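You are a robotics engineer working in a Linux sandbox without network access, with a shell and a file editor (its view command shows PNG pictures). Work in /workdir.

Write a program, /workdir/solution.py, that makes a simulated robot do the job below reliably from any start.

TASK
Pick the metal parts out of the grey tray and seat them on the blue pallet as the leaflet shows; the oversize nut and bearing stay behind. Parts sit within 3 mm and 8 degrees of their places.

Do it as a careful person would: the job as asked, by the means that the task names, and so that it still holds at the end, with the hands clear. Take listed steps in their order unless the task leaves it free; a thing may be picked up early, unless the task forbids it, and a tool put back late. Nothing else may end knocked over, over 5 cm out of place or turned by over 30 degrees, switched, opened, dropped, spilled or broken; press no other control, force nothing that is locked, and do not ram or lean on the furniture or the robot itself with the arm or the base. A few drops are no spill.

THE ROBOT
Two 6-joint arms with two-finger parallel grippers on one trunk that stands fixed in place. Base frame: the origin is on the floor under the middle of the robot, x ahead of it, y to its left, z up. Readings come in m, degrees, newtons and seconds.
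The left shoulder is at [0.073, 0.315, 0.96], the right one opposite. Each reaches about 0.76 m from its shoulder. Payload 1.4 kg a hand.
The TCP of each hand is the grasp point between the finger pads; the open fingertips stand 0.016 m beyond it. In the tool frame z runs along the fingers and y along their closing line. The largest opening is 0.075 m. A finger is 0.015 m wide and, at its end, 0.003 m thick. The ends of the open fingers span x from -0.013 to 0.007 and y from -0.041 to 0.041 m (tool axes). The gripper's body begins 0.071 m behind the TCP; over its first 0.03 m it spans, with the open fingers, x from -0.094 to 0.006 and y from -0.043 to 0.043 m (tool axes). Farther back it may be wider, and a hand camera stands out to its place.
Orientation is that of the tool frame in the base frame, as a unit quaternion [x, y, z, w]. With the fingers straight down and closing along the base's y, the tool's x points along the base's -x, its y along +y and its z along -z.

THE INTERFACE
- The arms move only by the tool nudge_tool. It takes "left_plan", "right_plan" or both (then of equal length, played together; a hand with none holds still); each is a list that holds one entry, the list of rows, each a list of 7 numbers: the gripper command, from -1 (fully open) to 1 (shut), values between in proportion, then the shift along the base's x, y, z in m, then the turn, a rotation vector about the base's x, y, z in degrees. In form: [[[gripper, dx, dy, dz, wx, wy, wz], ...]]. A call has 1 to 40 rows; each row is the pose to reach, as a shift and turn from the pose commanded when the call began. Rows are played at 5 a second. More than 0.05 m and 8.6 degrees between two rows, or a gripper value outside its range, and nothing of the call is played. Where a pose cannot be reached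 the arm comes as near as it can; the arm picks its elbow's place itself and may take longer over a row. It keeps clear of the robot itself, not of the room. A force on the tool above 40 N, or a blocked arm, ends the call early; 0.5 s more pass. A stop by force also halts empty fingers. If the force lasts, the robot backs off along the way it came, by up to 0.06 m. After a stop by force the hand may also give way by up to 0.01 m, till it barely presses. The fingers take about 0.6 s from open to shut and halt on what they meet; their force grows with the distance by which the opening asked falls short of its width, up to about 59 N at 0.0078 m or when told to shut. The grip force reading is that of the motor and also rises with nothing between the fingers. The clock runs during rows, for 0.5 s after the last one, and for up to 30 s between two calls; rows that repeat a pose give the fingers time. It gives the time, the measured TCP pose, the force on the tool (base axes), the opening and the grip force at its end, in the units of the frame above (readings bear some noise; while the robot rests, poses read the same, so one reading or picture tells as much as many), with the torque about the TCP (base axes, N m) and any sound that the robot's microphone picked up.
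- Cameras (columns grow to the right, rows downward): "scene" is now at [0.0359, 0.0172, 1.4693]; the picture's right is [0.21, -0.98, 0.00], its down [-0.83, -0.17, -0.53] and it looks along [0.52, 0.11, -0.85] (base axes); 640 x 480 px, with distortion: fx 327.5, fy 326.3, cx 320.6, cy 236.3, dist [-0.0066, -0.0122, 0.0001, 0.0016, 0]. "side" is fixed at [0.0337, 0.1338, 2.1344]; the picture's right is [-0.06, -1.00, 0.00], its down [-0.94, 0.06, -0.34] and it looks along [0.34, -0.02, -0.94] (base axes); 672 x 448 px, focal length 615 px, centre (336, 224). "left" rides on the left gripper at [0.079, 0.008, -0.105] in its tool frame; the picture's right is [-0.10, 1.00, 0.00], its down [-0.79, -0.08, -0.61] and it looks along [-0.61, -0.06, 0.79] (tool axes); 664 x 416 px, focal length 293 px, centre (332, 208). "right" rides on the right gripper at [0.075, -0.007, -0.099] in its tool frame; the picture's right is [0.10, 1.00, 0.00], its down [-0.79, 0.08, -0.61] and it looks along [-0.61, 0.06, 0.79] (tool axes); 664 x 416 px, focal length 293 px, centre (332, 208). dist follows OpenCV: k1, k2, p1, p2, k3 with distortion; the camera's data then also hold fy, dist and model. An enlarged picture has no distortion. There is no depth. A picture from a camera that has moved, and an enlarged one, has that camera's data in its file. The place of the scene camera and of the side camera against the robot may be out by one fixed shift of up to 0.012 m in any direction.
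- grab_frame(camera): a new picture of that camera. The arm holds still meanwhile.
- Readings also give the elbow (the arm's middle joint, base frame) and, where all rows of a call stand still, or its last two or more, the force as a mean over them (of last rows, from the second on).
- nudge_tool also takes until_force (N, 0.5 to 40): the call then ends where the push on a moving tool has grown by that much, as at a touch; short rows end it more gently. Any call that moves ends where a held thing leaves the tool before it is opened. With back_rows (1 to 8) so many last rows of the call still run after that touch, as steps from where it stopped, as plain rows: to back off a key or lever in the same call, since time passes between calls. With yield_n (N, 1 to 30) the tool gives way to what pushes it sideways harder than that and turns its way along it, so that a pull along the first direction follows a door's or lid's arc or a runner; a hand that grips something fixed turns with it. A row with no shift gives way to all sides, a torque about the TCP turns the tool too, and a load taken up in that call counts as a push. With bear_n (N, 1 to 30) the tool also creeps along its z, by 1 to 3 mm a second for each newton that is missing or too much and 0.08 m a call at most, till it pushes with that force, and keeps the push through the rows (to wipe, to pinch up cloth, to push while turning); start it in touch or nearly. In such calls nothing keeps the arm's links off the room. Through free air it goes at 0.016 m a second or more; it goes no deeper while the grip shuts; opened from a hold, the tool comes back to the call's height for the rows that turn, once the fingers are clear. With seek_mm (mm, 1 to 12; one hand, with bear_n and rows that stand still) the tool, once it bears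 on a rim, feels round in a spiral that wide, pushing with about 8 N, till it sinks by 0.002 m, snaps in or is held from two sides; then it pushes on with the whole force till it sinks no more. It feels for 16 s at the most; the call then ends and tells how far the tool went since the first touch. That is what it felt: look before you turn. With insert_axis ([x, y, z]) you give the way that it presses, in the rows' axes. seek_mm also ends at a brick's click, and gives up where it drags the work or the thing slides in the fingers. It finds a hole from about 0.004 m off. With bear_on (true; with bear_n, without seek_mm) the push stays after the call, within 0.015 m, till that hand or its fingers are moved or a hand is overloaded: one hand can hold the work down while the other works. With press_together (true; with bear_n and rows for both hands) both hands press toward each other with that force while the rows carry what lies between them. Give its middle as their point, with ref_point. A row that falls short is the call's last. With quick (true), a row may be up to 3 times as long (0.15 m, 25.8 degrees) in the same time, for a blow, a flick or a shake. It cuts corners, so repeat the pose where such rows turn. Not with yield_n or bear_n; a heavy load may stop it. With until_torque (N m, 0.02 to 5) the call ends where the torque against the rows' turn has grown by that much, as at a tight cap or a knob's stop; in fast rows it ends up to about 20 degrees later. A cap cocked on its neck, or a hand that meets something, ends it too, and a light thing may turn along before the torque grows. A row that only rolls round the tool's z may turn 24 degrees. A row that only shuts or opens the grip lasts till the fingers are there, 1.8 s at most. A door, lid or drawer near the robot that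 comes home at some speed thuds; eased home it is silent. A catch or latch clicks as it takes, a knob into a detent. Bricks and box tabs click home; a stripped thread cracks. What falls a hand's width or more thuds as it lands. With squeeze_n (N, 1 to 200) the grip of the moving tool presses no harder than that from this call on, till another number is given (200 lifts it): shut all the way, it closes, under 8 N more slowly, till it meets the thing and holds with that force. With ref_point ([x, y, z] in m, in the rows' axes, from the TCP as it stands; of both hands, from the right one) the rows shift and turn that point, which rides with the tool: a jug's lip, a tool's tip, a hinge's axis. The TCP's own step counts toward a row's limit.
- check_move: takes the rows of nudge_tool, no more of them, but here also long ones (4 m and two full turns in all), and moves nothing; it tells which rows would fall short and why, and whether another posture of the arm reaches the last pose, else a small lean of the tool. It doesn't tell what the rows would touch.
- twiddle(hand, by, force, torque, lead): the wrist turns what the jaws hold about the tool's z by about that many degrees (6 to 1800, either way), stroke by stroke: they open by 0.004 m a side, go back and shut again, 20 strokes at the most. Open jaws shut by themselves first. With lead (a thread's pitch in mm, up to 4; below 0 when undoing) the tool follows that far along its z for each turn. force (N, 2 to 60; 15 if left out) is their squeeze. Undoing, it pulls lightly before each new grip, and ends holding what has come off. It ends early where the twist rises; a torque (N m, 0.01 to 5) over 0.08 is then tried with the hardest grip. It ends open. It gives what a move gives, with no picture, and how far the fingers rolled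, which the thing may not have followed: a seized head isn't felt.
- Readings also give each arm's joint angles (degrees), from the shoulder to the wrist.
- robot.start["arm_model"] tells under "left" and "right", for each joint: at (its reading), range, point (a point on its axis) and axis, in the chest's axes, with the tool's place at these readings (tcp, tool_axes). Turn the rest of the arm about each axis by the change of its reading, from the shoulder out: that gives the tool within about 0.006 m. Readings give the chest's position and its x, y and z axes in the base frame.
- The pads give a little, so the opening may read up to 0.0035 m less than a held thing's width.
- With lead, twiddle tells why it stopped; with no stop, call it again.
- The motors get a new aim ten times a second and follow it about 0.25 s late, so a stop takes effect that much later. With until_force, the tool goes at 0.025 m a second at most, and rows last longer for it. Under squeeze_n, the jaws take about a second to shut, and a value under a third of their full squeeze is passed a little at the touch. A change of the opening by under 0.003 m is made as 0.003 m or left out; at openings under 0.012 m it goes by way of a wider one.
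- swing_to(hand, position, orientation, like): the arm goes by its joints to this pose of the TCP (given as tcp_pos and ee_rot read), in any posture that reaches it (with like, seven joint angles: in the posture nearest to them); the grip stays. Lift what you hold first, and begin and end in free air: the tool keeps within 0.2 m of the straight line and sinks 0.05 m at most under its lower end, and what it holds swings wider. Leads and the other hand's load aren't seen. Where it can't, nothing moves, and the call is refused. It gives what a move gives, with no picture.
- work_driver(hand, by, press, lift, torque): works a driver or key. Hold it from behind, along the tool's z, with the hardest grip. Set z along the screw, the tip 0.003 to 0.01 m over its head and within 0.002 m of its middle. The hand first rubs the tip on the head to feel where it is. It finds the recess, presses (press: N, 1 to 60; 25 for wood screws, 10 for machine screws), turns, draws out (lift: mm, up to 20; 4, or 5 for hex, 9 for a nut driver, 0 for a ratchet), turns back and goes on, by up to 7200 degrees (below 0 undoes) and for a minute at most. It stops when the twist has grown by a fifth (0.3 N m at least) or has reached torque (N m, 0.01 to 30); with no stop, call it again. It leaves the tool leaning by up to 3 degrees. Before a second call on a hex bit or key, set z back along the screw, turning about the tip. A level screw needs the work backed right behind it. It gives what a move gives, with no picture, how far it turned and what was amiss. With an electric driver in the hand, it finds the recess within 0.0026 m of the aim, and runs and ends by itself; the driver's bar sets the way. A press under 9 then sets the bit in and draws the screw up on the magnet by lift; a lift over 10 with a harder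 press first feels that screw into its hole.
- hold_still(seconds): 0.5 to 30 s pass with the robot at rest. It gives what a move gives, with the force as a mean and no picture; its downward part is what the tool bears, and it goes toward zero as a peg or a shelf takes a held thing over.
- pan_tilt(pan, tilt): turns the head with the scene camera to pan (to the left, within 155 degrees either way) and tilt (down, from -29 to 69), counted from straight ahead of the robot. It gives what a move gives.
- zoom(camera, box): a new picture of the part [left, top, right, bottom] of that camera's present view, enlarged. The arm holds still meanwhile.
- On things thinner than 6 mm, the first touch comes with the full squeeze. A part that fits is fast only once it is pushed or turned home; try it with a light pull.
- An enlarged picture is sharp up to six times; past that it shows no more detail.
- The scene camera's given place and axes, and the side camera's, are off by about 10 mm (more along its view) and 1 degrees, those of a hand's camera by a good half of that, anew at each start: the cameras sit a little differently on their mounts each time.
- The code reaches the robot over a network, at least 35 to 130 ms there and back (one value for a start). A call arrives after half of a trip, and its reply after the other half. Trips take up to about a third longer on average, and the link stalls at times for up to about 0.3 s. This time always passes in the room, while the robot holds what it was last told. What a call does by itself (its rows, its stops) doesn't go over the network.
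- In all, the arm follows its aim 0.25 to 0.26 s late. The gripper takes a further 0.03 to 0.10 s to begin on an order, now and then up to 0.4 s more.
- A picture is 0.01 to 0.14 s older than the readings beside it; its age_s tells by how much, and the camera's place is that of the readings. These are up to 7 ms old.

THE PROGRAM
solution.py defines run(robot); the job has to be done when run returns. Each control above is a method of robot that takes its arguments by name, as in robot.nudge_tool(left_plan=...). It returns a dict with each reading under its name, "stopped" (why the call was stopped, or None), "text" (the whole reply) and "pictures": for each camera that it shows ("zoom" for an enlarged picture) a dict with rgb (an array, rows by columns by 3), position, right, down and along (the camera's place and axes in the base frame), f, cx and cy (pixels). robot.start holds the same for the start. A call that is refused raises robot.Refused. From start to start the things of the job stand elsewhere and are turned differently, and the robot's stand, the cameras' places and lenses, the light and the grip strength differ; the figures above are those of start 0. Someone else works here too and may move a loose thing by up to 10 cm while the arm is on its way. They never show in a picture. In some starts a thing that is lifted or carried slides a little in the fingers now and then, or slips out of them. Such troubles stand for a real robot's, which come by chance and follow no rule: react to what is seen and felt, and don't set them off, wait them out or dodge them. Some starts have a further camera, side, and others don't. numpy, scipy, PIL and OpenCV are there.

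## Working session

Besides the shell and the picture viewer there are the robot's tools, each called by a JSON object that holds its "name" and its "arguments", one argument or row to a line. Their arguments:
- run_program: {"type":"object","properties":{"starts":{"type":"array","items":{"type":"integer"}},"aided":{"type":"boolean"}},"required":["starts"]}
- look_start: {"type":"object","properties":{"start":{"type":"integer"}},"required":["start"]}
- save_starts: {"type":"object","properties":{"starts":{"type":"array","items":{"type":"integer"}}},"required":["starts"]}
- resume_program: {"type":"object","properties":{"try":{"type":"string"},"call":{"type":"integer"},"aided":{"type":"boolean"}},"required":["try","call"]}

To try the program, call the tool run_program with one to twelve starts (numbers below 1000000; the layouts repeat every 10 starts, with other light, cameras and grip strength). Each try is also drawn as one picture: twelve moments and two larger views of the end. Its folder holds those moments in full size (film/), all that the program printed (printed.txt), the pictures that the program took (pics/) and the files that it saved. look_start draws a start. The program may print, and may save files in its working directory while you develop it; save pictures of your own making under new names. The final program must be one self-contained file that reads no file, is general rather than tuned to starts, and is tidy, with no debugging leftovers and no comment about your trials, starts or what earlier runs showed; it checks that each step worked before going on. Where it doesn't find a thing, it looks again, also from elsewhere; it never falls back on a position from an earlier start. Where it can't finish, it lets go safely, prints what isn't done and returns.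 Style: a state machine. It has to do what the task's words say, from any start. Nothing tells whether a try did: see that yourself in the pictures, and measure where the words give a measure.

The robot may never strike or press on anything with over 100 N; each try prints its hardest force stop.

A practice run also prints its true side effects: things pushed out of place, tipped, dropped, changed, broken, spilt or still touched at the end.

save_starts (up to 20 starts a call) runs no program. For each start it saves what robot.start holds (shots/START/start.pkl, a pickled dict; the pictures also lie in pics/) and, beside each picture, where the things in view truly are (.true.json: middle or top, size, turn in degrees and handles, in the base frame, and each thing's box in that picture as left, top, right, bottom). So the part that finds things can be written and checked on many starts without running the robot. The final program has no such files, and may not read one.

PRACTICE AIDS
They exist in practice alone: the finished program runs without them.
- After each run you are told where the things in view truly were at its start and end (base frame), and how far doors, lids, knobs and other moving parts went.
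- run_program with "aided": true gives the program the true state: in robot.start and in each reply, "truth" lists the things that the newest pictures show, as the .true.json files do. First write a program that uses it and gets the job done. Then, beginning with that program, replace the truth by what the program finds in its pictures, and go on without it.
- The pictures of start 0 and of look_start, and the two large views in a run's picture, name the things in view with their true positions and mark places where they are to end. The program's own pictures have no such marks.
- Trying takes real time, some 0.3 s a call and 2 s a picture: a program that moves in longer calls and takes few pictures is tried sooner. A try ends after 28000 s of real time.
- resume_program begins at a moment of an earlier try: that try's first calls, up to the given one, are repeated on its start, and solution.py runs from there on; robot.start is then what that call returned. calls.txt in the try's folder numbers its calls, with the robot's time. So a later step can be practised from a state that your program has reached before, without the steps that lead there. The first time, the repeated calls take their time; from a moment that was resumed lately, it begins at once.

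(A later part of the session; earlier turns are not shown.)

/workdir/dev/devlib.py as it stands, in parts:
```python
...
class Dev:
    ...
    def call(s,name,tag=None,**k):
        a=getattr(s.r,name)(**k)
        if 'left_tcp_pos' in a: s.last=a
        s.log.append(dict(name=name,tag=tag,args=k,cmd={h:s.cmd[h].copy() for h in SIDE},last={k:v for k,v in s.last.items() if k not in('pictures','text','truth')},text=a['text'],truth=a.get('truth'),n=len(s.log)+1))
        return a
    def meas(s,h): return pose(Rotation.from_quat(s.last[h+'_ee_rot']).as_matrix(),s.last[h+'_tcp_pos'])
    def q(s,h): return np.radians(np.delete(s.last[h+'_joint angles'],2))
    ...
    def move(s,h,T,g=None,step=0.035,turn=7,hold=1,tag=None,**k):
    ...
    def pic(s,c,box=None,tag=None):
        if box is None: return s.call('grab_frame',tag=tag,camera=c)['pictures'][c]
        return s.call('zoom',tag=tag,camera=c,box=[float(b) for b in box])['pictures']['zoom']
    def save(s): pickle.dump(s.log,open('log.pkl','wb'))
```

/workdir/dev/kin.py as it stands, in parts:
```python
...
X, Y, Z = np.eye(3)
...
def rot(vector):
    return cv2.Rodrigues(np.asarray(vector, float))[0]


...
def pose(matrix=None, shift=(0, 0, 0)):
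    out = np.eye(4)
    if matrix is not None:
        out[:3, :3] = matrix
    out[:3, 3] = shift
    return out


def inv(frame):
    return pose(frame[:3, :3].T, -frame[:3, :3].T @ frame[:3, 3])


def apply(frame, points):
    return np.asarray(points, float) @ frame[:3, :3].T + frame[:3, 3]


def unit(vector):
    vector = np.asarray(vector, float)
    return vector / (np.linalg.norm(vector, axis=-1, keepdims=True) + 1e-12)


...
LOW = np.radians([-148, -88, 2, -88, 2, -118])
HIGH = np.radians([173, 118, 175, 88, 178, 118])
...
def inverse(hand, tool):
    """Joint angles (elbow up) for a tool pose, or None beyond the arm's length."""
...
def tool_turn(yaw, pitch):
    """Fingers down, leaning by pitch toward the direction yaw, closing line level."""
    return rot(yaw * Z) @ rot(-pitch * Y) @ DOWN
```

```bash
cd /workdir/runs; ls; ls 005*; cat 005*/printed.txt | cut -c1-200 | sed 's/right q \[[^]]*\]//' | head -60
```

```text
002_start1
003_start1
004_start1
005_start1
calls.txt
film
film.png
log.pkl
pics
printed.txt
solution.py
left q [-44.41  10.21  89.13  80.61  90.36 -10.69] cmd-q [-0.4   0.19 -0.45  0.32 -0.36  0.26] tau [ 0.1   0.06  1.29  1.11 -0.05  0.01] dp [-0.2  0.8  1. ]
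 cmd-q [ 0.2   0.52 -0.2   0.12 -0.25  0.43] tau [-0.12 -0.18 -0.2  -0.01  0.12 -0.08] dp [ 0.   2.3 -2.2]
 cmd-q [ 0.27 -0.57  0.4  -0.35  0.48  0.3 ] tau [-0.62 -0.77 -1.67 -1.01  0.23 -0.1 ] dp [-0.1  0.7  2. ]
 cmd-q [ 0.34  0.59 -0.5   0.46  0.47 -0.33] tau [-0.34  0.36  1.25  1.01  0.03  0.17] dp [ 0.2  0.8 -1.4]
 cmd-q [-0.21 -0.44 -0.01 -0.01  0.11  0.46] tau [ 0.15 -0.41 -1.58 -1.27 -0.17  0.19] dp [ 0.9 -1.6  2.8]
 cmd-q [ 0.31 -1.08  0.92 -0.81  0.09 -0.49] tau [ 0.24 -0.62 -1.52 -0.99  0.03 -0.22] dp [0.5 1.9 3.2]
 cmd-q [ 0.17 -0.75  0.28 -0.1   0.09  0.33] tau [-0.37 -0.14 -0.91 -0.76  0.16  0.08] dp [0.2 0.9 3.6]
 cmd-q [ 0.15  0.84 -0.63 -0.44  0.01 -0.43] tau [ 0.09  0.17  1.21  1.13 -0.07  0.03] dp [ 3.5  0.8 -3.6]
 cmd-q [ 0.2  -1.23  1.07 -1.06  0.5  -0.36] tau [-0.33 -0.36 -1.34 -1.01  0.07  0.01] dp [ 0.9 -0.1  4.9]
 cmd-q [ 0.21  0.6  -0.34  0.51 -0.18 -0.06] tau [-0.14  0.46  1.23  0.91  0.13  0.01] dp [-1.2  1.6 -1.4]
t 27.781977653503418
-1 0.075 0.0
0 0.038 0.1
0.6 0.0149 0.0
1 0.0 39.2
t 34.97844481468201
 cmd-q [-0.19  1.51 -1.8   0.21 -0.09 -0.52] tau [ 0.22  0.61  1.85  1.46 -0.08  0.04] dp [ 6.3 -1.3 -2.9]
joint 0
 cmd-q [-0.03  0.72 -0.72  0.04 -0.08 -0.32] tau [-0.12  0.79  1.87  1.33  0.03  0.01] dp [ 2.49 -0.1  -2.  ]
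 cmd-q [ 0.16  0.66 -0.54  0.03 -0.1  -0.31] tau [-0.08  0.5   1.17  0.88  0.02  0.02] dp [ 1.57  1.41 -2.4 ]
 cmd-q [ 0.24  0.65 -0.57  0.06 -0.13 -0.29] tau [-0.09 -0.04  0.56  0.58  0.01  0.01] dp [ 1.53  2.11 -2.2 ]
 cmd-q [ 0.3   0.7  -0.63  0.08 -0.02 -0.09] tau [-0.31  0.75  1.85  1.36  0.1  -0.02] dp [ 1.68  2.41 -2.3 ]
 cmd-q [ 0.21  0.67 -0.62  0.1  -0.08 -0.24] tau [-0.18  0.48  1.01  0.73  0.1  -0.03] dp [ 1.63  1.81 -2.1 ]
 cmd-q [ 0.23  0.69 -0.61  0.07  0.   -0.19] tau [-0.68  0.44  1.3   1.01  0.26 -0.06] dp [ 1.65  1.71 -2.3 ]
 cmd-q [-0.14  0.62 -0.52  0.05 -0.08 -0.18] tau [-0.11 -0.09  0.65  0.69  0.07 -0.05] dp [ 1.58 -0.89 -2.2 ]
 cmd-q [-0.31  0.62 -0.53  0.05 -0.02 -0.1 ] tau [ 0.14  0.57  1.31  0.96 -0.04  0.01] dp [ 1.67 -2.29 -2.2 ]
 cmd-q [-0.33  0.62 -0.56  0.1   0.01 -0.17] tau [ 0.33  0.39  1.92  1.62 -0.16  0.04] dp [ 1.69 -2.6  -2.  ]
 cmd-q [-0.37  0.63 -0.53  0.05 -0.18 -0.11] tau [ 0.14  0.18  0.84  0.72 -0.03  0.01] dp [ 1.7 -2.3 -2.2]
 cmd-q [-0.38  0.58 -0.48  0.04 -0.15 -0.17] tau [ 0.05  0.25  0.53  0.39 -0.01  0.02] dp [ 1.5 -2.5 -2.1]
 cmd-q [-0.28  0.54 -0.34 -0.05 -0.1  -0.13] tau [ 0.11  0.66  1.35  0.94 -0.05  0.01] dp [ 1.19 -1.91 -2.4 ]
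 cmd-q [-0.36  0.57 -0.47  0.04 -0.15 -0.18] tau [ 0.18  0.06  0.85  0.78 -0.09  0.06] dp [ 1.42 -2.42 -2.1 ]
 cmd-q [-0.32  0.53 -0.4   0.01 -0.19 -0.23] tau [ 0.22  0.98  2.25  1.62 -0.05  0.01] dp [ 1.21 -2.03 -2.1 ]
 cmd-q [ 0.26  0.61 -0.52  0.06 -0.1  -0.07] tau [ 0.1  -0.04  0.46  0.48 -0.05 -0.01] dp [ 1.4  2.3 -2.1]
joint 1
 cmd-q [ 0.25  0.78 -0.39 -0.05 -0.1  -0.08] tau [-0.26  0.11  0.99  0.89  0.13 -0.02] dp [ 0.87  2.18 -3.9 ]
 cmd-q [ 0.25  0.95 -0.5   0.08 -0.09 -0.08] tau [-0.02 -0.13  0.48  0.55  0.04  0.  ] dp [ 0.63  2.15 -4.7 ]
 cmd-q [ 0.25  1.22 -0.57  0.17 -0.09 -0.08] tau [-0.5  -0.59 -0.12  0.23  0.21 -0.03] dp [ 0.08  2.13 -6.39]
 cmd-q [ 0.21  0.84 -0.55  0.24 -0.06 -0.02] tau [-0.19  0.36  0.75  0.53  0.06  0.03] dp [ 0.32  1.8  -3.78]
 cmd-q [ 0.23  0.94 -0.47  0.25 -0.05 -0.  ] tau [-0.31  0.03  0.49  0.48  0.16 -0.  ] dp [-0.36  1.88 -4.87]
 cmd-q [ 0.26  0.56 -0.36  0.12 -0.03 -0.09] tau [ 0.03 -0.22  0.    0.13 -0.01 -0.02] dp [ 0.25  2.05 -2.56]
 cmd-q [ 0.21 -0.04 -0.27  0.05 -0.03 -0.03] tau [ 0.13  0.65  1.39  0.95 -0.07  0.04] dp [1.32 1.7  1.52]
 cmd-q [ 0.23 -0.68 -0.19  0.01  0.09 -0.02] tau [-0.4  -0.12 -0.56 -0.47  0.17  0.02] dp [2.23 1.55 5.8 ]
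 cmd-q [ 0.21 -1.02 -0.03 -0.12  0.09 -0.03] tau [ 0.18  0.77  0.78  0.33 -0.05  0.07] dp [2.47 1.48 7.6 ]
 cmd-q [ 0.2  -0.82 -0.27  0.21  0.06 -0.05] tau [-0.3  -0.19 -0.94 -0.8   0.12 -0.  ] dp [2.  1.4 7.2]
 cmd-q [ 0.22 -1.08 -0.26  0.27  0.06 -0.02] tau [-0.05  1.    0.61  0.03  0.07 -0.01] dp [2.12 1.62 9.  ]
 cmd-q [ 0.2  -0.8  -0.28  0.17  0.02 -0.15] tau [-0.17  0.11 -0.55 -0.6   0.07 -0.07] dp [2.12 1.45 7.11]
 cmd-q [ 0.25 -0.82 -0.32  0.21  0.13 -0.  ] tau [-0.11 -0.42 -0.96 -0.71  0.06  0.  ] dp [2.1  1.59 7.43]
 cmd-q [ 0.17 -0.77 -0.29  0.22 -0.03 -0.05] tau [-0.07  0.04 -0.54 -0.55  0.04 -0.03] dp [1.73 1.43 6.96]
 cmd-q [ 0.24  0.97 -0.3   0.19  0.11  0.  ] tau [ 0.37  0.14  0.82  0.71 -0.15  0.08] dp [-0.9  1.5 -5.8]
joint 2
 cmd-q [ 0.21  0.95 -0.05  0.14  0.12  0.08] tau [ 0.02 -0.83 -0.87 -0.33  0.01 -0.  ] dp [-2.02  1.23 -6.76]
 cmd-q [ 0.23  0.8  -0.09  0.28  0.12 -0.02] tau [-0.04 -0.67 -0.07  0.3   0.05 -0.04] dp [-2.16  1.25 -5.51]
 cmd-q [ 0.18  0.82  0.    0.23  0.01 -0.05] tau [ 0.18 -0.41 -0.34 -0.07 -0.04  0.  ] dp [-2.49  1.18 -6.05]
 cmd-q [ 0.21  0.78 -0.31  0.41  0.04 -0.03] tau [ 0.27 -0.87 -0.79 -0.26 -0.11  0.05] dp [-1.54  1.4  -4.38]
 cmd-q [ 0.18  0.72  0.03  0.32  0.04 -0.05] tau [-0.22 -0.44 -0.32 -0.07  0.13 -0.07] dp [-2.89  1.13 -5.41]
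 cmd-q [ 0.16  0.87 -0.47  0.51  0.05 -0.08] tau [ 0.21 -0.05  0.28  0.29 -0.05  0.  ] dp [-1.25  0.95 -4.32]
 cmd-q [ 0.12  0.74 -0.84  0.3  -0.07 -0.11] tau [ 0.12  0.24  0.47  0.33 -0.07  0.  ] dp [ 1.96  1.1  -1.68]
 cmd-q [ 0.14  0.56 -0.62  0.12  0.03 -0.1 ] tau [ 0.17  0.68  1.49  1.05 -0.08  0.01] dp [ 1.84  0.95 -1.31]
 cmd-q [ 0.12  0.53 -0.38  0.08  0.   -0.12] tau [-0.15  0.34  1.53  1.27  0.08 -0.09] dp [ 0.78  0.83 -2.16]
 cmd-q [ 0.11  0.48 -0.52  0.07 -0.   -0.12] tau [-0.11  1.    1.77  1.15  0.04 -0.04] dp [ 1.6  0.8 -1.2]
```

```bash
cd /workdir/dev; cat > mont.py <<'E'
import sys,cv2,numpy as np
def mont(files,out,cols=3,scale=1.0,label=True):
    I=[]
    for f in files:
        im=cv2.imread(f) if isinstance(f,str) else f
        im=cv2.resize(im,None,fx=scale,fy=scale,interpolation=cv2.INTER_AREA)
        if label and isinstance(f,str): cv2.putText(im,f.split('/')[-1][:-4],(3,14),0,0.5,(0,0,255),1)
        I.append(im)
    h=max(i.shape[0] for i in I);w=max(i.shape[1] for i in I)
    I=[cv2.copyMakeBorder(i,0,h-i.shape[0],0,w-i.shape[1],0) for i in I]
    while len(I)%cols: I.append(np.zeros_like(I[0]))
    cv2.imwrite(out,np.vstack([np.hstack(I[i:i+cols]) for i in range(0,len(I),cols)]))
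if __name__=='__main__':
    mont(sys.argv[4:],sys.argv[1],int(sys.argv[2]),float(sys.argv[3]))
E
cd ../runs/005*; ls pics/*.png | tr '\n' ' '; python3 ../../dev/mont.py /tmp/a.png 3 0.8 pics/0{03,06,09,12,15,18,21,24,27}_right.png;  python3 ../../dev/mont.py /tmp/b.png 2 1 pics/03{1,3,5,7}_zoom.png
```

```text
pics/000_left.png pics/000_right.png pics/000_scene.png pics/000_side.png pics/003_right.png pics/004_zoom.png pics/006_right.png pics/008_zoom.png pics/010_right.png pics/011_zoom.png pics/014_right.png pics/015_zoom.png pics/018_right.png pics/019_zoom.png pics/022_right.png pics/023_zoom.png pics/025_right.png pics/026_zoom.png pics/029_right.png pics/030_zoom.png pics/032_right.png pics/033_zoom.png pics/037_zoom.png pics/039_zoom.png pics/041_zoom.png pics/044_zoom.png pics/045_right.png [ WARN:0@0.035] global loadsave.cpp:275 findDecoder imread_('pics/009_right.png'): can't open/read file: check file path/integrity
Traceback (most recent call last):
  File "/workdir/runs/005_start1/../../dev/mont.py", line 14, in <module>
    mont(sys.argv[4:],sys.argv[1],int(sys.argv[2]),float(sys.argv[3]))
    ~~~~^^^^^^^^^^^^^^^^^^^^^^^^^^^^^^^^^^^^^^^^^^^^^^^^^^^^^^^^^^^^^^
  File "/workdir/runs/005_start1/../../dev/mont.py", line 6, in mont
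    im=cv2.resize(im,None,fx=scale,fy=scale,interpolation=cv2.INTER_AREA)
cv2.error: OpenCV(4.12.0) /io/opencv/modules/imgproc/src/resize.cpp:4208: error: (-215:Assertion failed) !ssize.empty() in function 'resize'

[ WARN:0@0.010] global loadsave.cpp:275 findDecoder imread_('pics/031_zoom.png'): can't open/read file: check file path/integrity
Traceback (most recent call last):
  File "/workdir/runs/005_start1/../../dev/mont.py", line 14, in <module>
    mont(sys.argv[4:],sys.argv[1],int(sys.argv[2]),float(sys.argv[3]))
    ~~~~^^^^^^^^^^^^^^^^^^^^^^^^^^^^^^^^^^^^^^^^^^^^^^^^^^^^^^^^^^^^^^
  File "/workdir/runs/005_start1/../../dev/mont.py", line 6, in mont
    im=cv2.resize(im,None,fx=scale,fy=scale,interpolation=cv2.INTER_AREA)
cv2.error: OpenCV(4.12.0) /io/opencv/modules/imgproc/src/resize.cpp:4208: error: (-215:Assertion failed) !ssize.empty() in function 'resize'
```

View /tmp/a.png

```text
The path /tmp/a.png does not exist. Please provide a valid path.
```

View /tmp/b.png

```text
The path /tmp/b.png does not exist. Please provide a valid path.
```

```bash
cd /workdir/runs/005*; head -14 calls.txt | tr '\n' ';'; python3 ../../dev/mont.py /tmp/a.png 3 0.8 pics/0{03,06,10,14,18,22,25,29,32}_right.png;  python3 ../../dev/mont.py /tmp/b.png 2 1 pics/0{37,39,41,44}_zoom.png
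```

```text
1 1.8 s nudge_tool;2 3.2 s nudge_tool;3 3.3 s grab_frame;4 3.4 s zoom;5 5.0 s nudge_tool;6 5.1 s grab_frame;7 5.1 s zoom;8 8.0 s nudge_tool;9 8.1 s grab_frame;10 8.2 s zoom;11 12.8 s nudge_tool;12 12.9 s grab_frame;13 13.0 s zoom;14 18.4 s nudge_tool;
```

View /tmp/a.png

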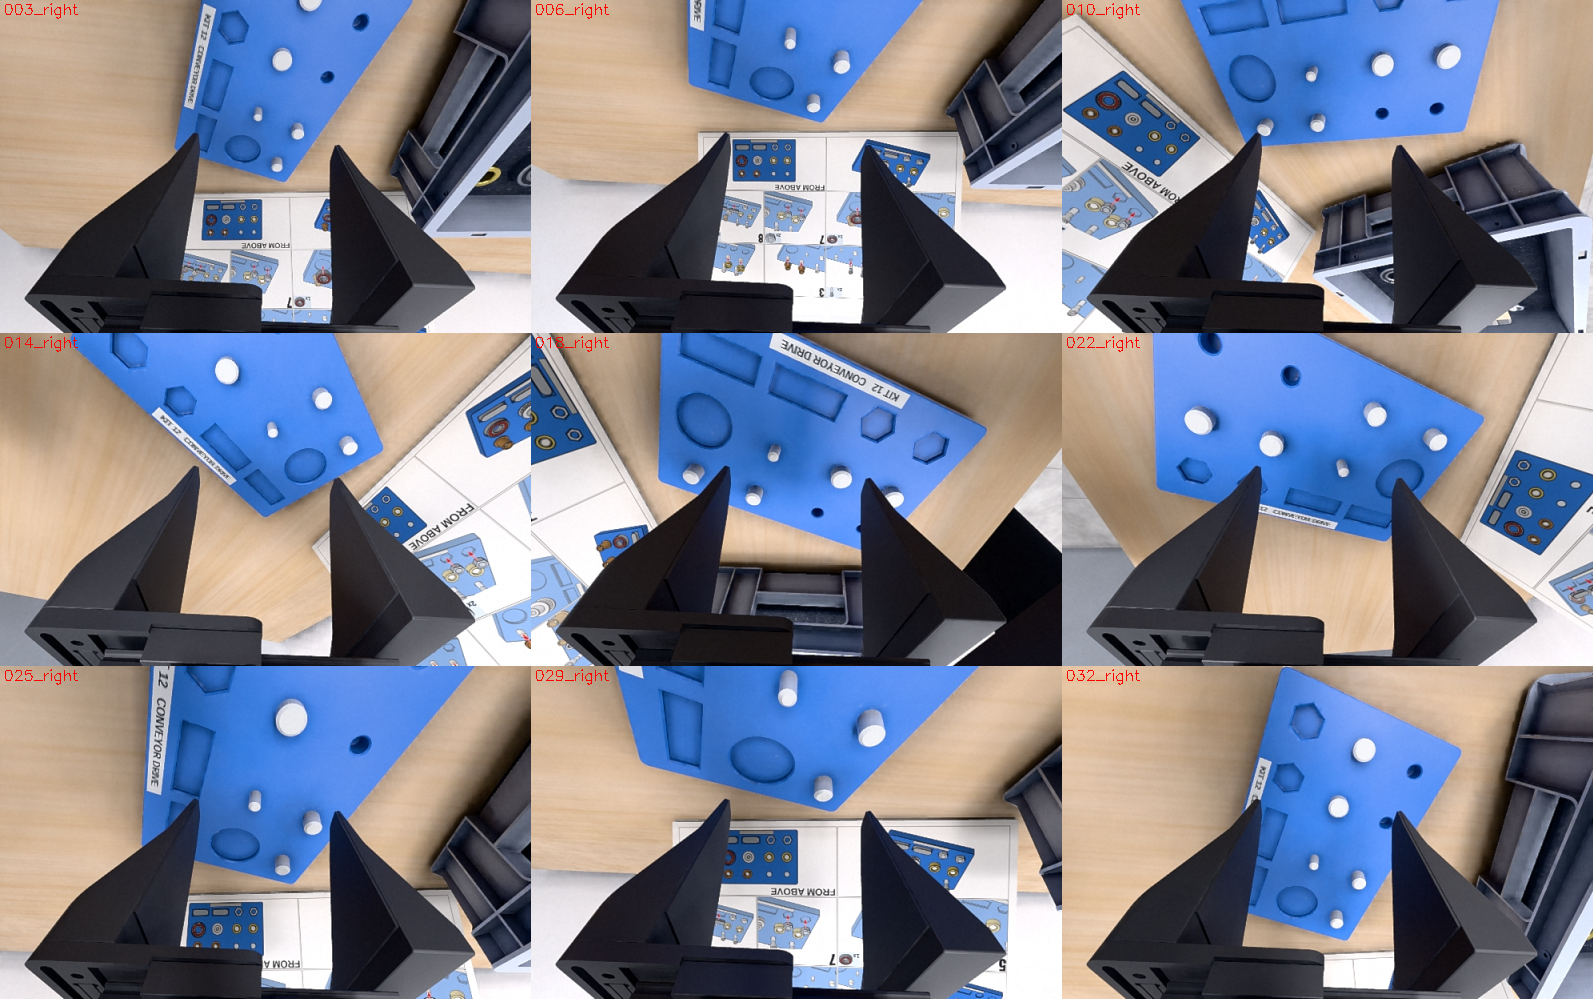

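View /tmp/b.png

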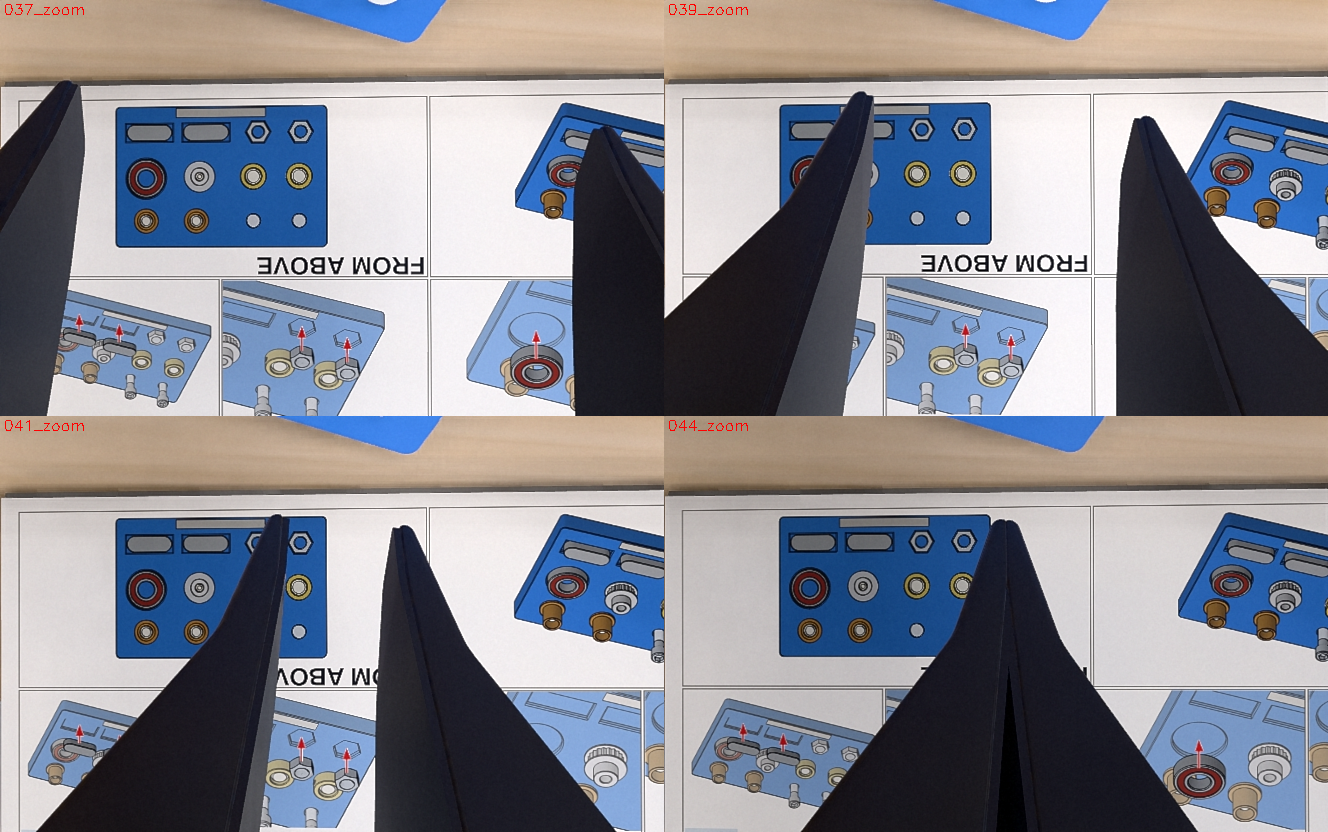

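```bash
cd /workdir/dev; python3 - <<'E'
s=open('devlib.py').read()
s=s.replace("""        if box is None: return s.call('grab_frame',tag=tag,camera=c)['pictures'][c]
        return s.call('zoom',tag=tag,camera=c,box=[float(b) for b in box])['pictures']['zoom']
""","""        if box is None: p=s.call('grab_frame',tag=tag,camera=c)['pictures'][c]
        else: p=s.call('zoom',tag=tag,camera=c,box=[float(b) for b in box])['pictures']['zoom']
        s.log[-1]['pic']={k:v for k,v in p.items() if k!='rgb'}; s.log[-1]['cam']=c
        return p
    def look(s,h,X,zoom,tag=None):
        p=s.pic(h,tag=tag) if not hasattr(s,'mount') or h not in s.mount else None
        if p is not None:
            s.mount=getattr(s,'mount',{}); s.mount[h]=inv(s.meas(h))@pose(np.array([p['right'],p['down'],p['along']]).T,p['position'])
        v=apply(inv(s.meas(h)@s.mount[h]),X); u=v[:2]/v[2]*293.2+[332,208]
        w=np.array([332,208])/zoom; u=np.clip(u,w,[664,416]-w)
        return s.pic(h,np.r_[u-w,u+w],tag)
""")
open('devlib.py','w').write(s)
E
cat > exp2.py <<'E'
def run(robot):
    d=Dev(robot); t0=time.time()
    things=robot.start['truth']
    pal=np.array([0.451,-0.28,0.765])
    d.move('left',pose(tool_turn(0.6,0),[0.25,0.5,1.0]))
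    def aim(h,X,yaw,pitch,dist):
        R=tool_turn(np.radians(yaw),np.radians(pitch))
        cam=np.array([0.079,0,-0.105]); along=unit([-0.61,0,0.79]); down=np.array([-.79,0,-.61])
        dirn=unit(along-0.33*down)
        T=pose(R,X-R@(cam+dist*dirn)); q=inverse(h,T)
        if q is None or (q<LOW+.03).any() or (q>HIGH-.03).any() or q[2]<0.4: print('skip',h,X,yaw,pitch,dist); return False
        d.move(h,T,hold=2); return True
    for yaw,pitch,dist in [(0,-15,.24),(0,10,.24),(0,30,.27),(45,-10,.23),(90,-15,.22),(90,15,.22),(110,0,.22),(-45,-10,.23),(-90,-15,.22),(-90,15,.22),(-110,0,.24)]:
        if aim('right',pal,yaw,pitch,dist):
            d.pic('right',tag='pal')
            d.pic('right',[60,0,360,188],tag='pal'); d.pic('right',[310,0,610,188],tag='pal')
    d.move('right',pose(tool_turn(-0.3,0),[0.3,-0.4,1.0]))
    seen=set()
    for t in things:
        if t['name'] in('kit pallet','leaflet','grey picking tray') or t['name'] in seen: continue
        seen.add(t['name']); X=np.array(t['centre'])
        az=np.degrees(np.arctan2(X[1]-.3,X[0]-.06))
        for yaw,pitch in[(az,-15),(az,22),(az+70,10)]:
            if aim('left',X,yaw,pitch,.225):
                d.look('left',X,2,tag=t['name']); d.look('left',X,4,tag=t['name'])
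    d.move('left',pose(tool_turn(0,0),[0.3,0.2,1.02]))
    # one hand looks at the other
    for g in(-1,0.3):
      d.move('right',pose(tool_turn(0,0),[0.38,-0.08,.97]),g=g)
      for yaw in (0,45,90):
        d.move('right',pose(tool_turn(np.radians(yaw),0),[0.38,-0.08,.97]),hold=2)
        if aim('left',np.array([0.38,-0.08,1.0]),-80,50,.3):
            d.look('left',np.array([0.38,-0.08,1.0]),2,tag='grip')
            d.pic('left',tag='grip')
        if g>0: d.look('left',np.array([0.38,-0.08,.97]),5,tag='grip')
    d.save()
E
cat kin.py devlib.py exp2.py > ../solution.py
```

```text
(no output)
```

{"name": "run_program", "arguments": {
  "starts": [1],
  "aided": true
}}

```text
start 1: the program ran to its end; ended at 120 s after 124 calls; force stops 0; side effects: none; picture: runs/006_start1/film.png
truly, at the start (base frame, m): kit pallet middle [0.451, -0.28, 0.761], turned -18.0 degrees; cap screw middle [0.406, 0.221, 0.812], turned 14.0 degrees; cap screw middle [0.429, -0.003, 0.812], turned -7.0 degrees; bronze bush middle [0.479, 0.243, 0.817], turned -83.0 degrees; bronze bush middle [0.425, 0.071, 0.817], turned -83.0 degrees; shaft collar middle [0.509, -0.015, 0.811], turned 117.0 degrees; shaft collar middle [0.352, 0.099, 0.811], turned -8.0 degrees; toothed pulley middle [0.411, 0.142, 0.817], turned -83.0 degrees; ball bearing middle [0.338, 0.163, 0.811], turned -83.0 degrees; steel nut middle [0.499, 0.115, 0.811], turned -69.0 degrees; steel nut middle [0.324, 0.226, 0.811], turned -42.0 degrees; parallel key middle [0.481, 0.173, 0.81], turned -21.0 degrees; parallel key middle [0.363, -0.025, 0.81], turned 21.0 degrees; oversize nut middle [0.345, 0.039, 0.813], turned -63.0 degrees; leaflet middle [0.743, -0.211, 0.873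], turned -83.0 degrees; oversize bearing middle [0.493, 0.05, 0.811], turned -83.0 degrees
truly, at the end (base frame, m): kit pallet middle [0.451, -0.28, 0.761], turned -18.0 degrees; cap screw middle [0.406, 0.221, 0.812], turned 14.0 degrees; cap screw middle [0.429, -0.003, 0.812], turned -7.0 degrees; bronze bush middle [0.479, 0.243, 0.817], turned -83.0 degrees; bronze bush middle [0.425, 0.071, 0.817], turned -83.0 degrees; shaft collar middle [0.509, -0.015, 0.811], turned 117.0 degrees; shaft collar middle [0.352, 0.099, 0.811], turned -8.0 degrees; toothed pulley middle [0.411, 0.142, 0.817], turned -83.0 degrees; ball bearing middle [0.338, 0.163, 0.811], turned -83.0 degrees; steel nut middle [0.499, 0.115, 0.811], turned -69.0 degrees; steel nut middle [0.324, 0.226, 0.811], turned -42.0 degrees; parallel key middle [0.481, 0.173, 0.81], turned -21.0 degrees; parallel key middle [0.363, -0.025, 0.81], turned 21.0 degrees; oversize nut middle [0.345, 0.039, 0.813], turned -63.0 degrees; oversize bearing middle [0.493, 0.05, 0.811], turned -83.0 degrees; grey picking tray middle [0.413, 0.106, 0.799], turned 7.0 degrees
skip right [ 0.451 -0.28   0.765] 0 -15 0.24
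skip left [0.406 0.221 0.812] -12.861511735772952 -15 0.225
skip left [0.479 0.243 0.817] -7.746858708521228 -15 0.225
skip left [ 0.509 -0.015  0.811] -35.05192614485339 -15 0.225
skip left [ 0.509 -0.015  0.811] 34.94807385514661 10 0.225
skip left [0.411 0.142 0.817] -24.234532309099055 -15 0.225
skip left [0.499 0.115 0.811] -22.85115619738531 -15 0.225
skip left [0.481 0.173 0.81 ] -16.78660431802588 -15 0.225
skip left [0.345 0.039 0.813] -42.48312434306049 -15 0.225
skip left [0.493 0.05  0.811] -30.000727780827372 -15 0.225
skip left [0.493 0.05  0.811] 39.999272219172624 10 0.225
```

```bash
cd /workdir/dev; cat > load.py <<'E'
import pickle,glob,json,cv2,numpy as np,os
def load(run):
    run=glob.glob(f'/workdir/runs/{run}*')[0]
    L=pickle.load(open(run+'/log.pkl','rb'))
    files=sorted([f for f in glob.glob(run+'/pics/*.png') if not os.path.basename(f).startswith('000_')],key=lambda f:int(os.path.basename(f).split('_')[0]))
    P=[e for e in L if e['name'] in('grab_frame','zoom')]
    assert len(P)==len(files),(len(P),len(files))
    for e,f in zip(P,files):
        j=json.load(open(f[:-4]+'.json')); j={k:(np.array(v) if isinstance(v,list) else v) for k,v in j.items()}
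        e['pic']=j; e['file']=f; e['cam']=e['args']['camera']
    return L,P
def pic(e):
    p=dict(e['pic']); p['rgb']=cv2.imread(e['file'])[:,:,::-1].copy(); return p
E
python3 - <<'E'
from load import *
from mont import mont
L,P=load('006')
print([(i,e['tag'],round(e['pic']['f']/293.2,1)) for i,e in enumerate(P) if e['tag']!='pal'])
mont([e['file'] for e in P if e['tag'] not in('pal','grip') and e['pic']['f']>1000],'/tmp/a.png',4,0.72)
mont([e['file'] for e in P if e['tag'] in('grip',) and e['pic']['f']>500],'/tmp/b.png',3,0.8)
E
```

```text
[(30, 'cap screw', 1.0), (31, 'cap screw', 2.0), (32, 'cap screw', 4.0), (33, 'cap screw', 2.0), (34, 'cap screw', 4.0), (35, 'bronze bush', 2.0), (36, 'bronze bush', 4.0), (37, 'bronze bush', 2.0), (38, 'bronze bush', 4.0), (39, 'shaft collar', 2.0), (40, 'shaft collar', 4.0), (41, 'toothed pulley', 2.0), (42, 'toothed pulley', 4.0), (43, 'toothed pulley', 2.0), (44, 'toothed pulley', 4.0), (45, 'ball bearing', 2.0), (46, 'ball bearing', 4.0), (47, 'ball bearing', 2.0), (48, 'ball bearing', 4.0), (49, 'ball bearing', 2.0), (50, 'ball bearing', 4.0), (51, 'steel nut', 2.0), (52, 'steel nut', 4.0), (53, 'steel nut', 2.0), (54, 'steel nut', 4.0), (55, 'parallel key', 2.0), (56, 'parallel key', 4.0), (57, 'parallel key', 2.0), (58, 'parallel key', 4.0), (59, 'oversize nut', 2.0), (60, 'oversize nut', 4.0), (61, 'oversize nut', 2.0), (62, 'oversize nut', 4.0), (63, 'oversize bearing', 2.0), (64, 'oversize bearing', 4.0), (65, 'grip', 2.0), (66, 'grip', 1.0), (67, 'grip', 2.0), (68, 'grip', 1.0), (69, 'grip', 2.0), (70, 'grip', 1.0), (71, 'grip', 2.0), (72, 'grip', 1.0), (73, 'grip', 5.0), (74, 'grip', 2.0), (75, 'grip', 1.0), (76, 'grip', 5.0), (77, 'grip', 2.0), (78, 'grip', 1.0), (79, 'grip', 5.0)]
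```

View /tmp/a.png

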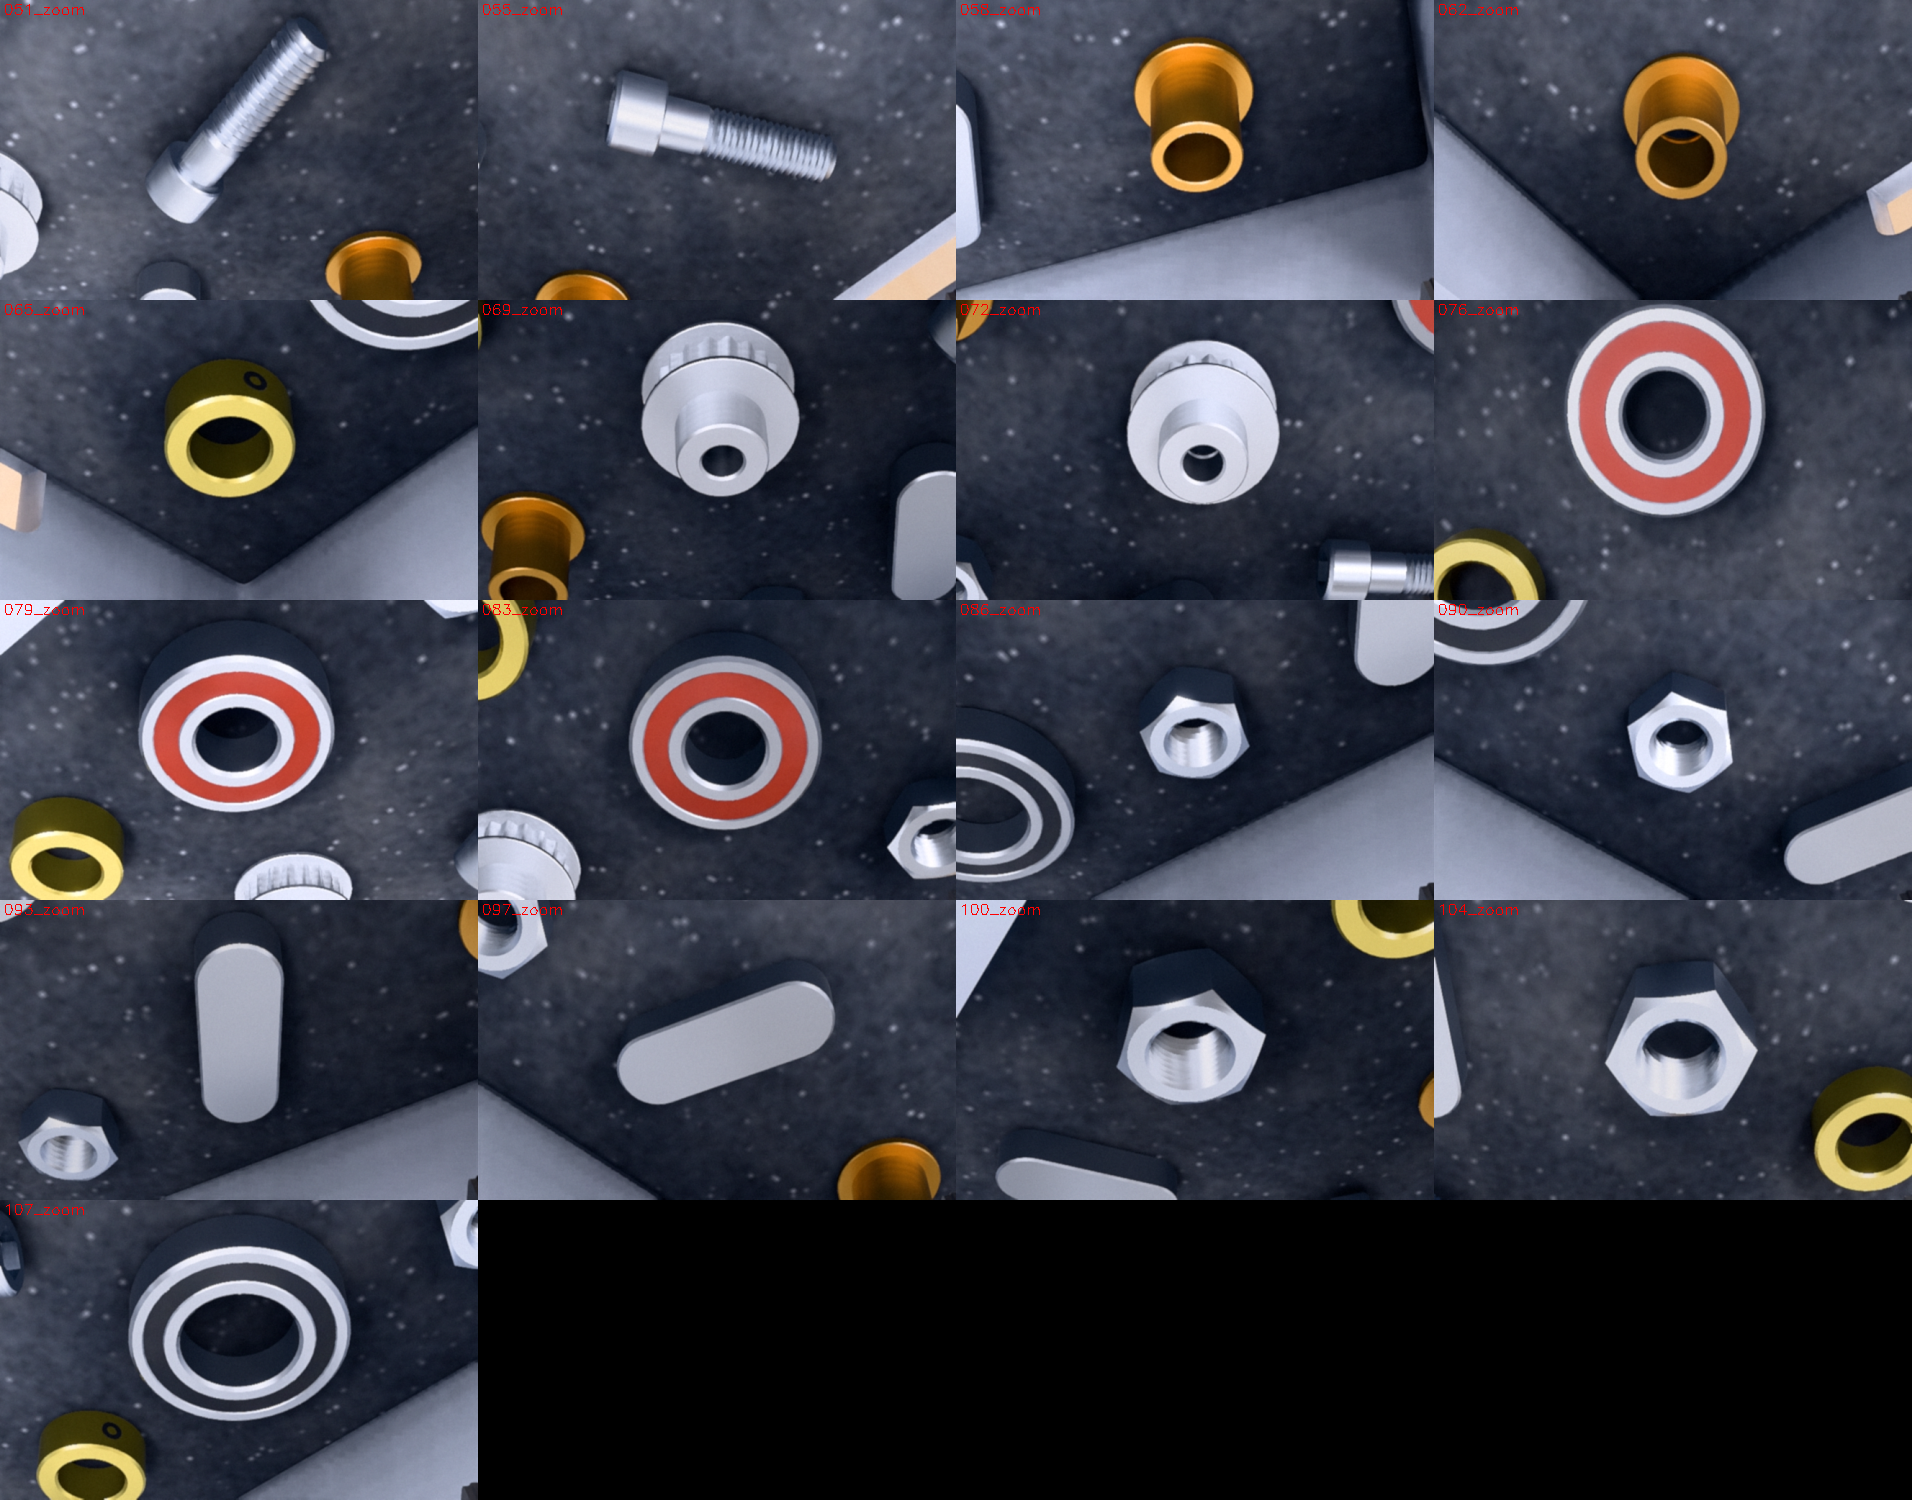

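View /tmp/b.png

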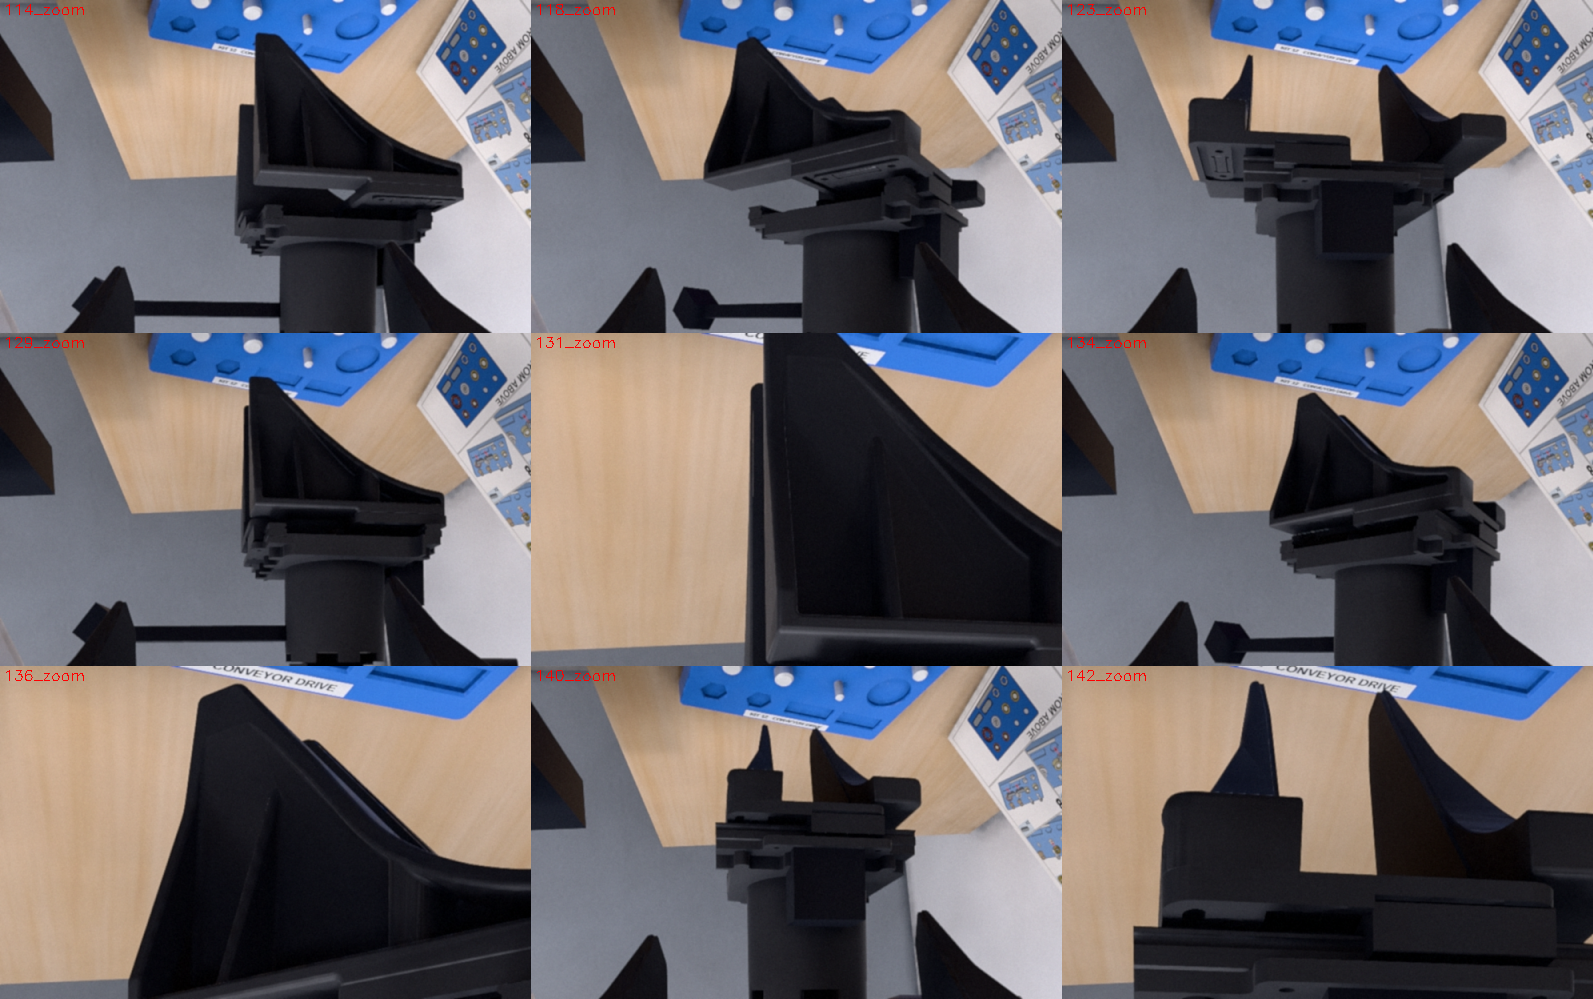

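```bash
cd /workdir/dev; python3 - <<'E'
import cv2,json,numpy as np
from kin import *
im=cv2.imread('../runs/004_start1/pics/009_zoom.png'); j=json.load(open('../runs/004_start1/pics/009_zoom.json'))
C=pose(np.array([j['right'],j['down'],j['along']]).T,j['position'])
P=pose(rot(np.radians(-18)*Z),[0.451,-0.28,0.765])
xs,ys=np.meshgrid(np.arange(-160,160,1/3),np.arange(120,-120,-1/3))
v=apply(inv(C)@P,np.stack([xs,ys,0*xs],-1)/1000); u=(v[...,:2]/v[...,2:]*j['f']+[j['cx'],j['cy']]).astype('f')
o=cv2.remap(im,u[...,0],u[...,1],cv2.INTER_LINEAR)
o=cv2.convertScaleAbs(o,alpha=1.3)
for x in range(-160,160,20): cv2.line(o,((x+160)*3,0),((x+160)*3,10),(0,0,255)); cv2.putText(o,str(x),((x+160)*3,22),0,.4,(0,0,255))
cv2.imwrite('/tmp/a.png',o)
E
```

```text
(no output)
```

View /tmp/a.png

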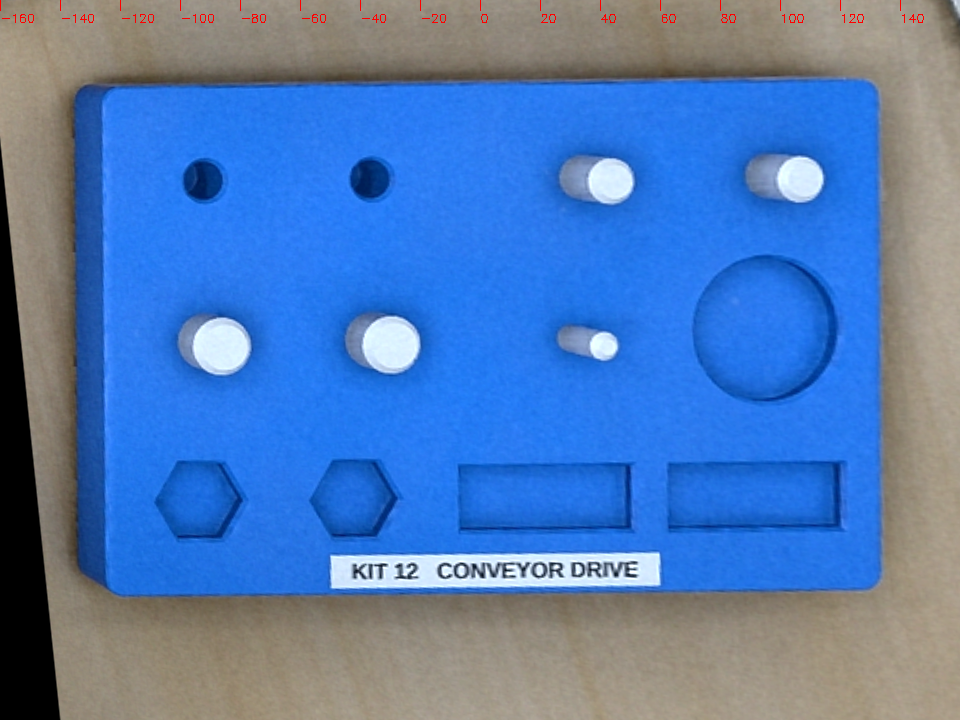

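```bash
cd /workdir/dev; python3 - <<'E'
from load import *
from mont import mont
L,P=load('006')
mont([P[i]['file'] for i in (1,2,13,14,25,26)],'/tmp/a.png',2,1.25)
E
```

```text
(no output)
```

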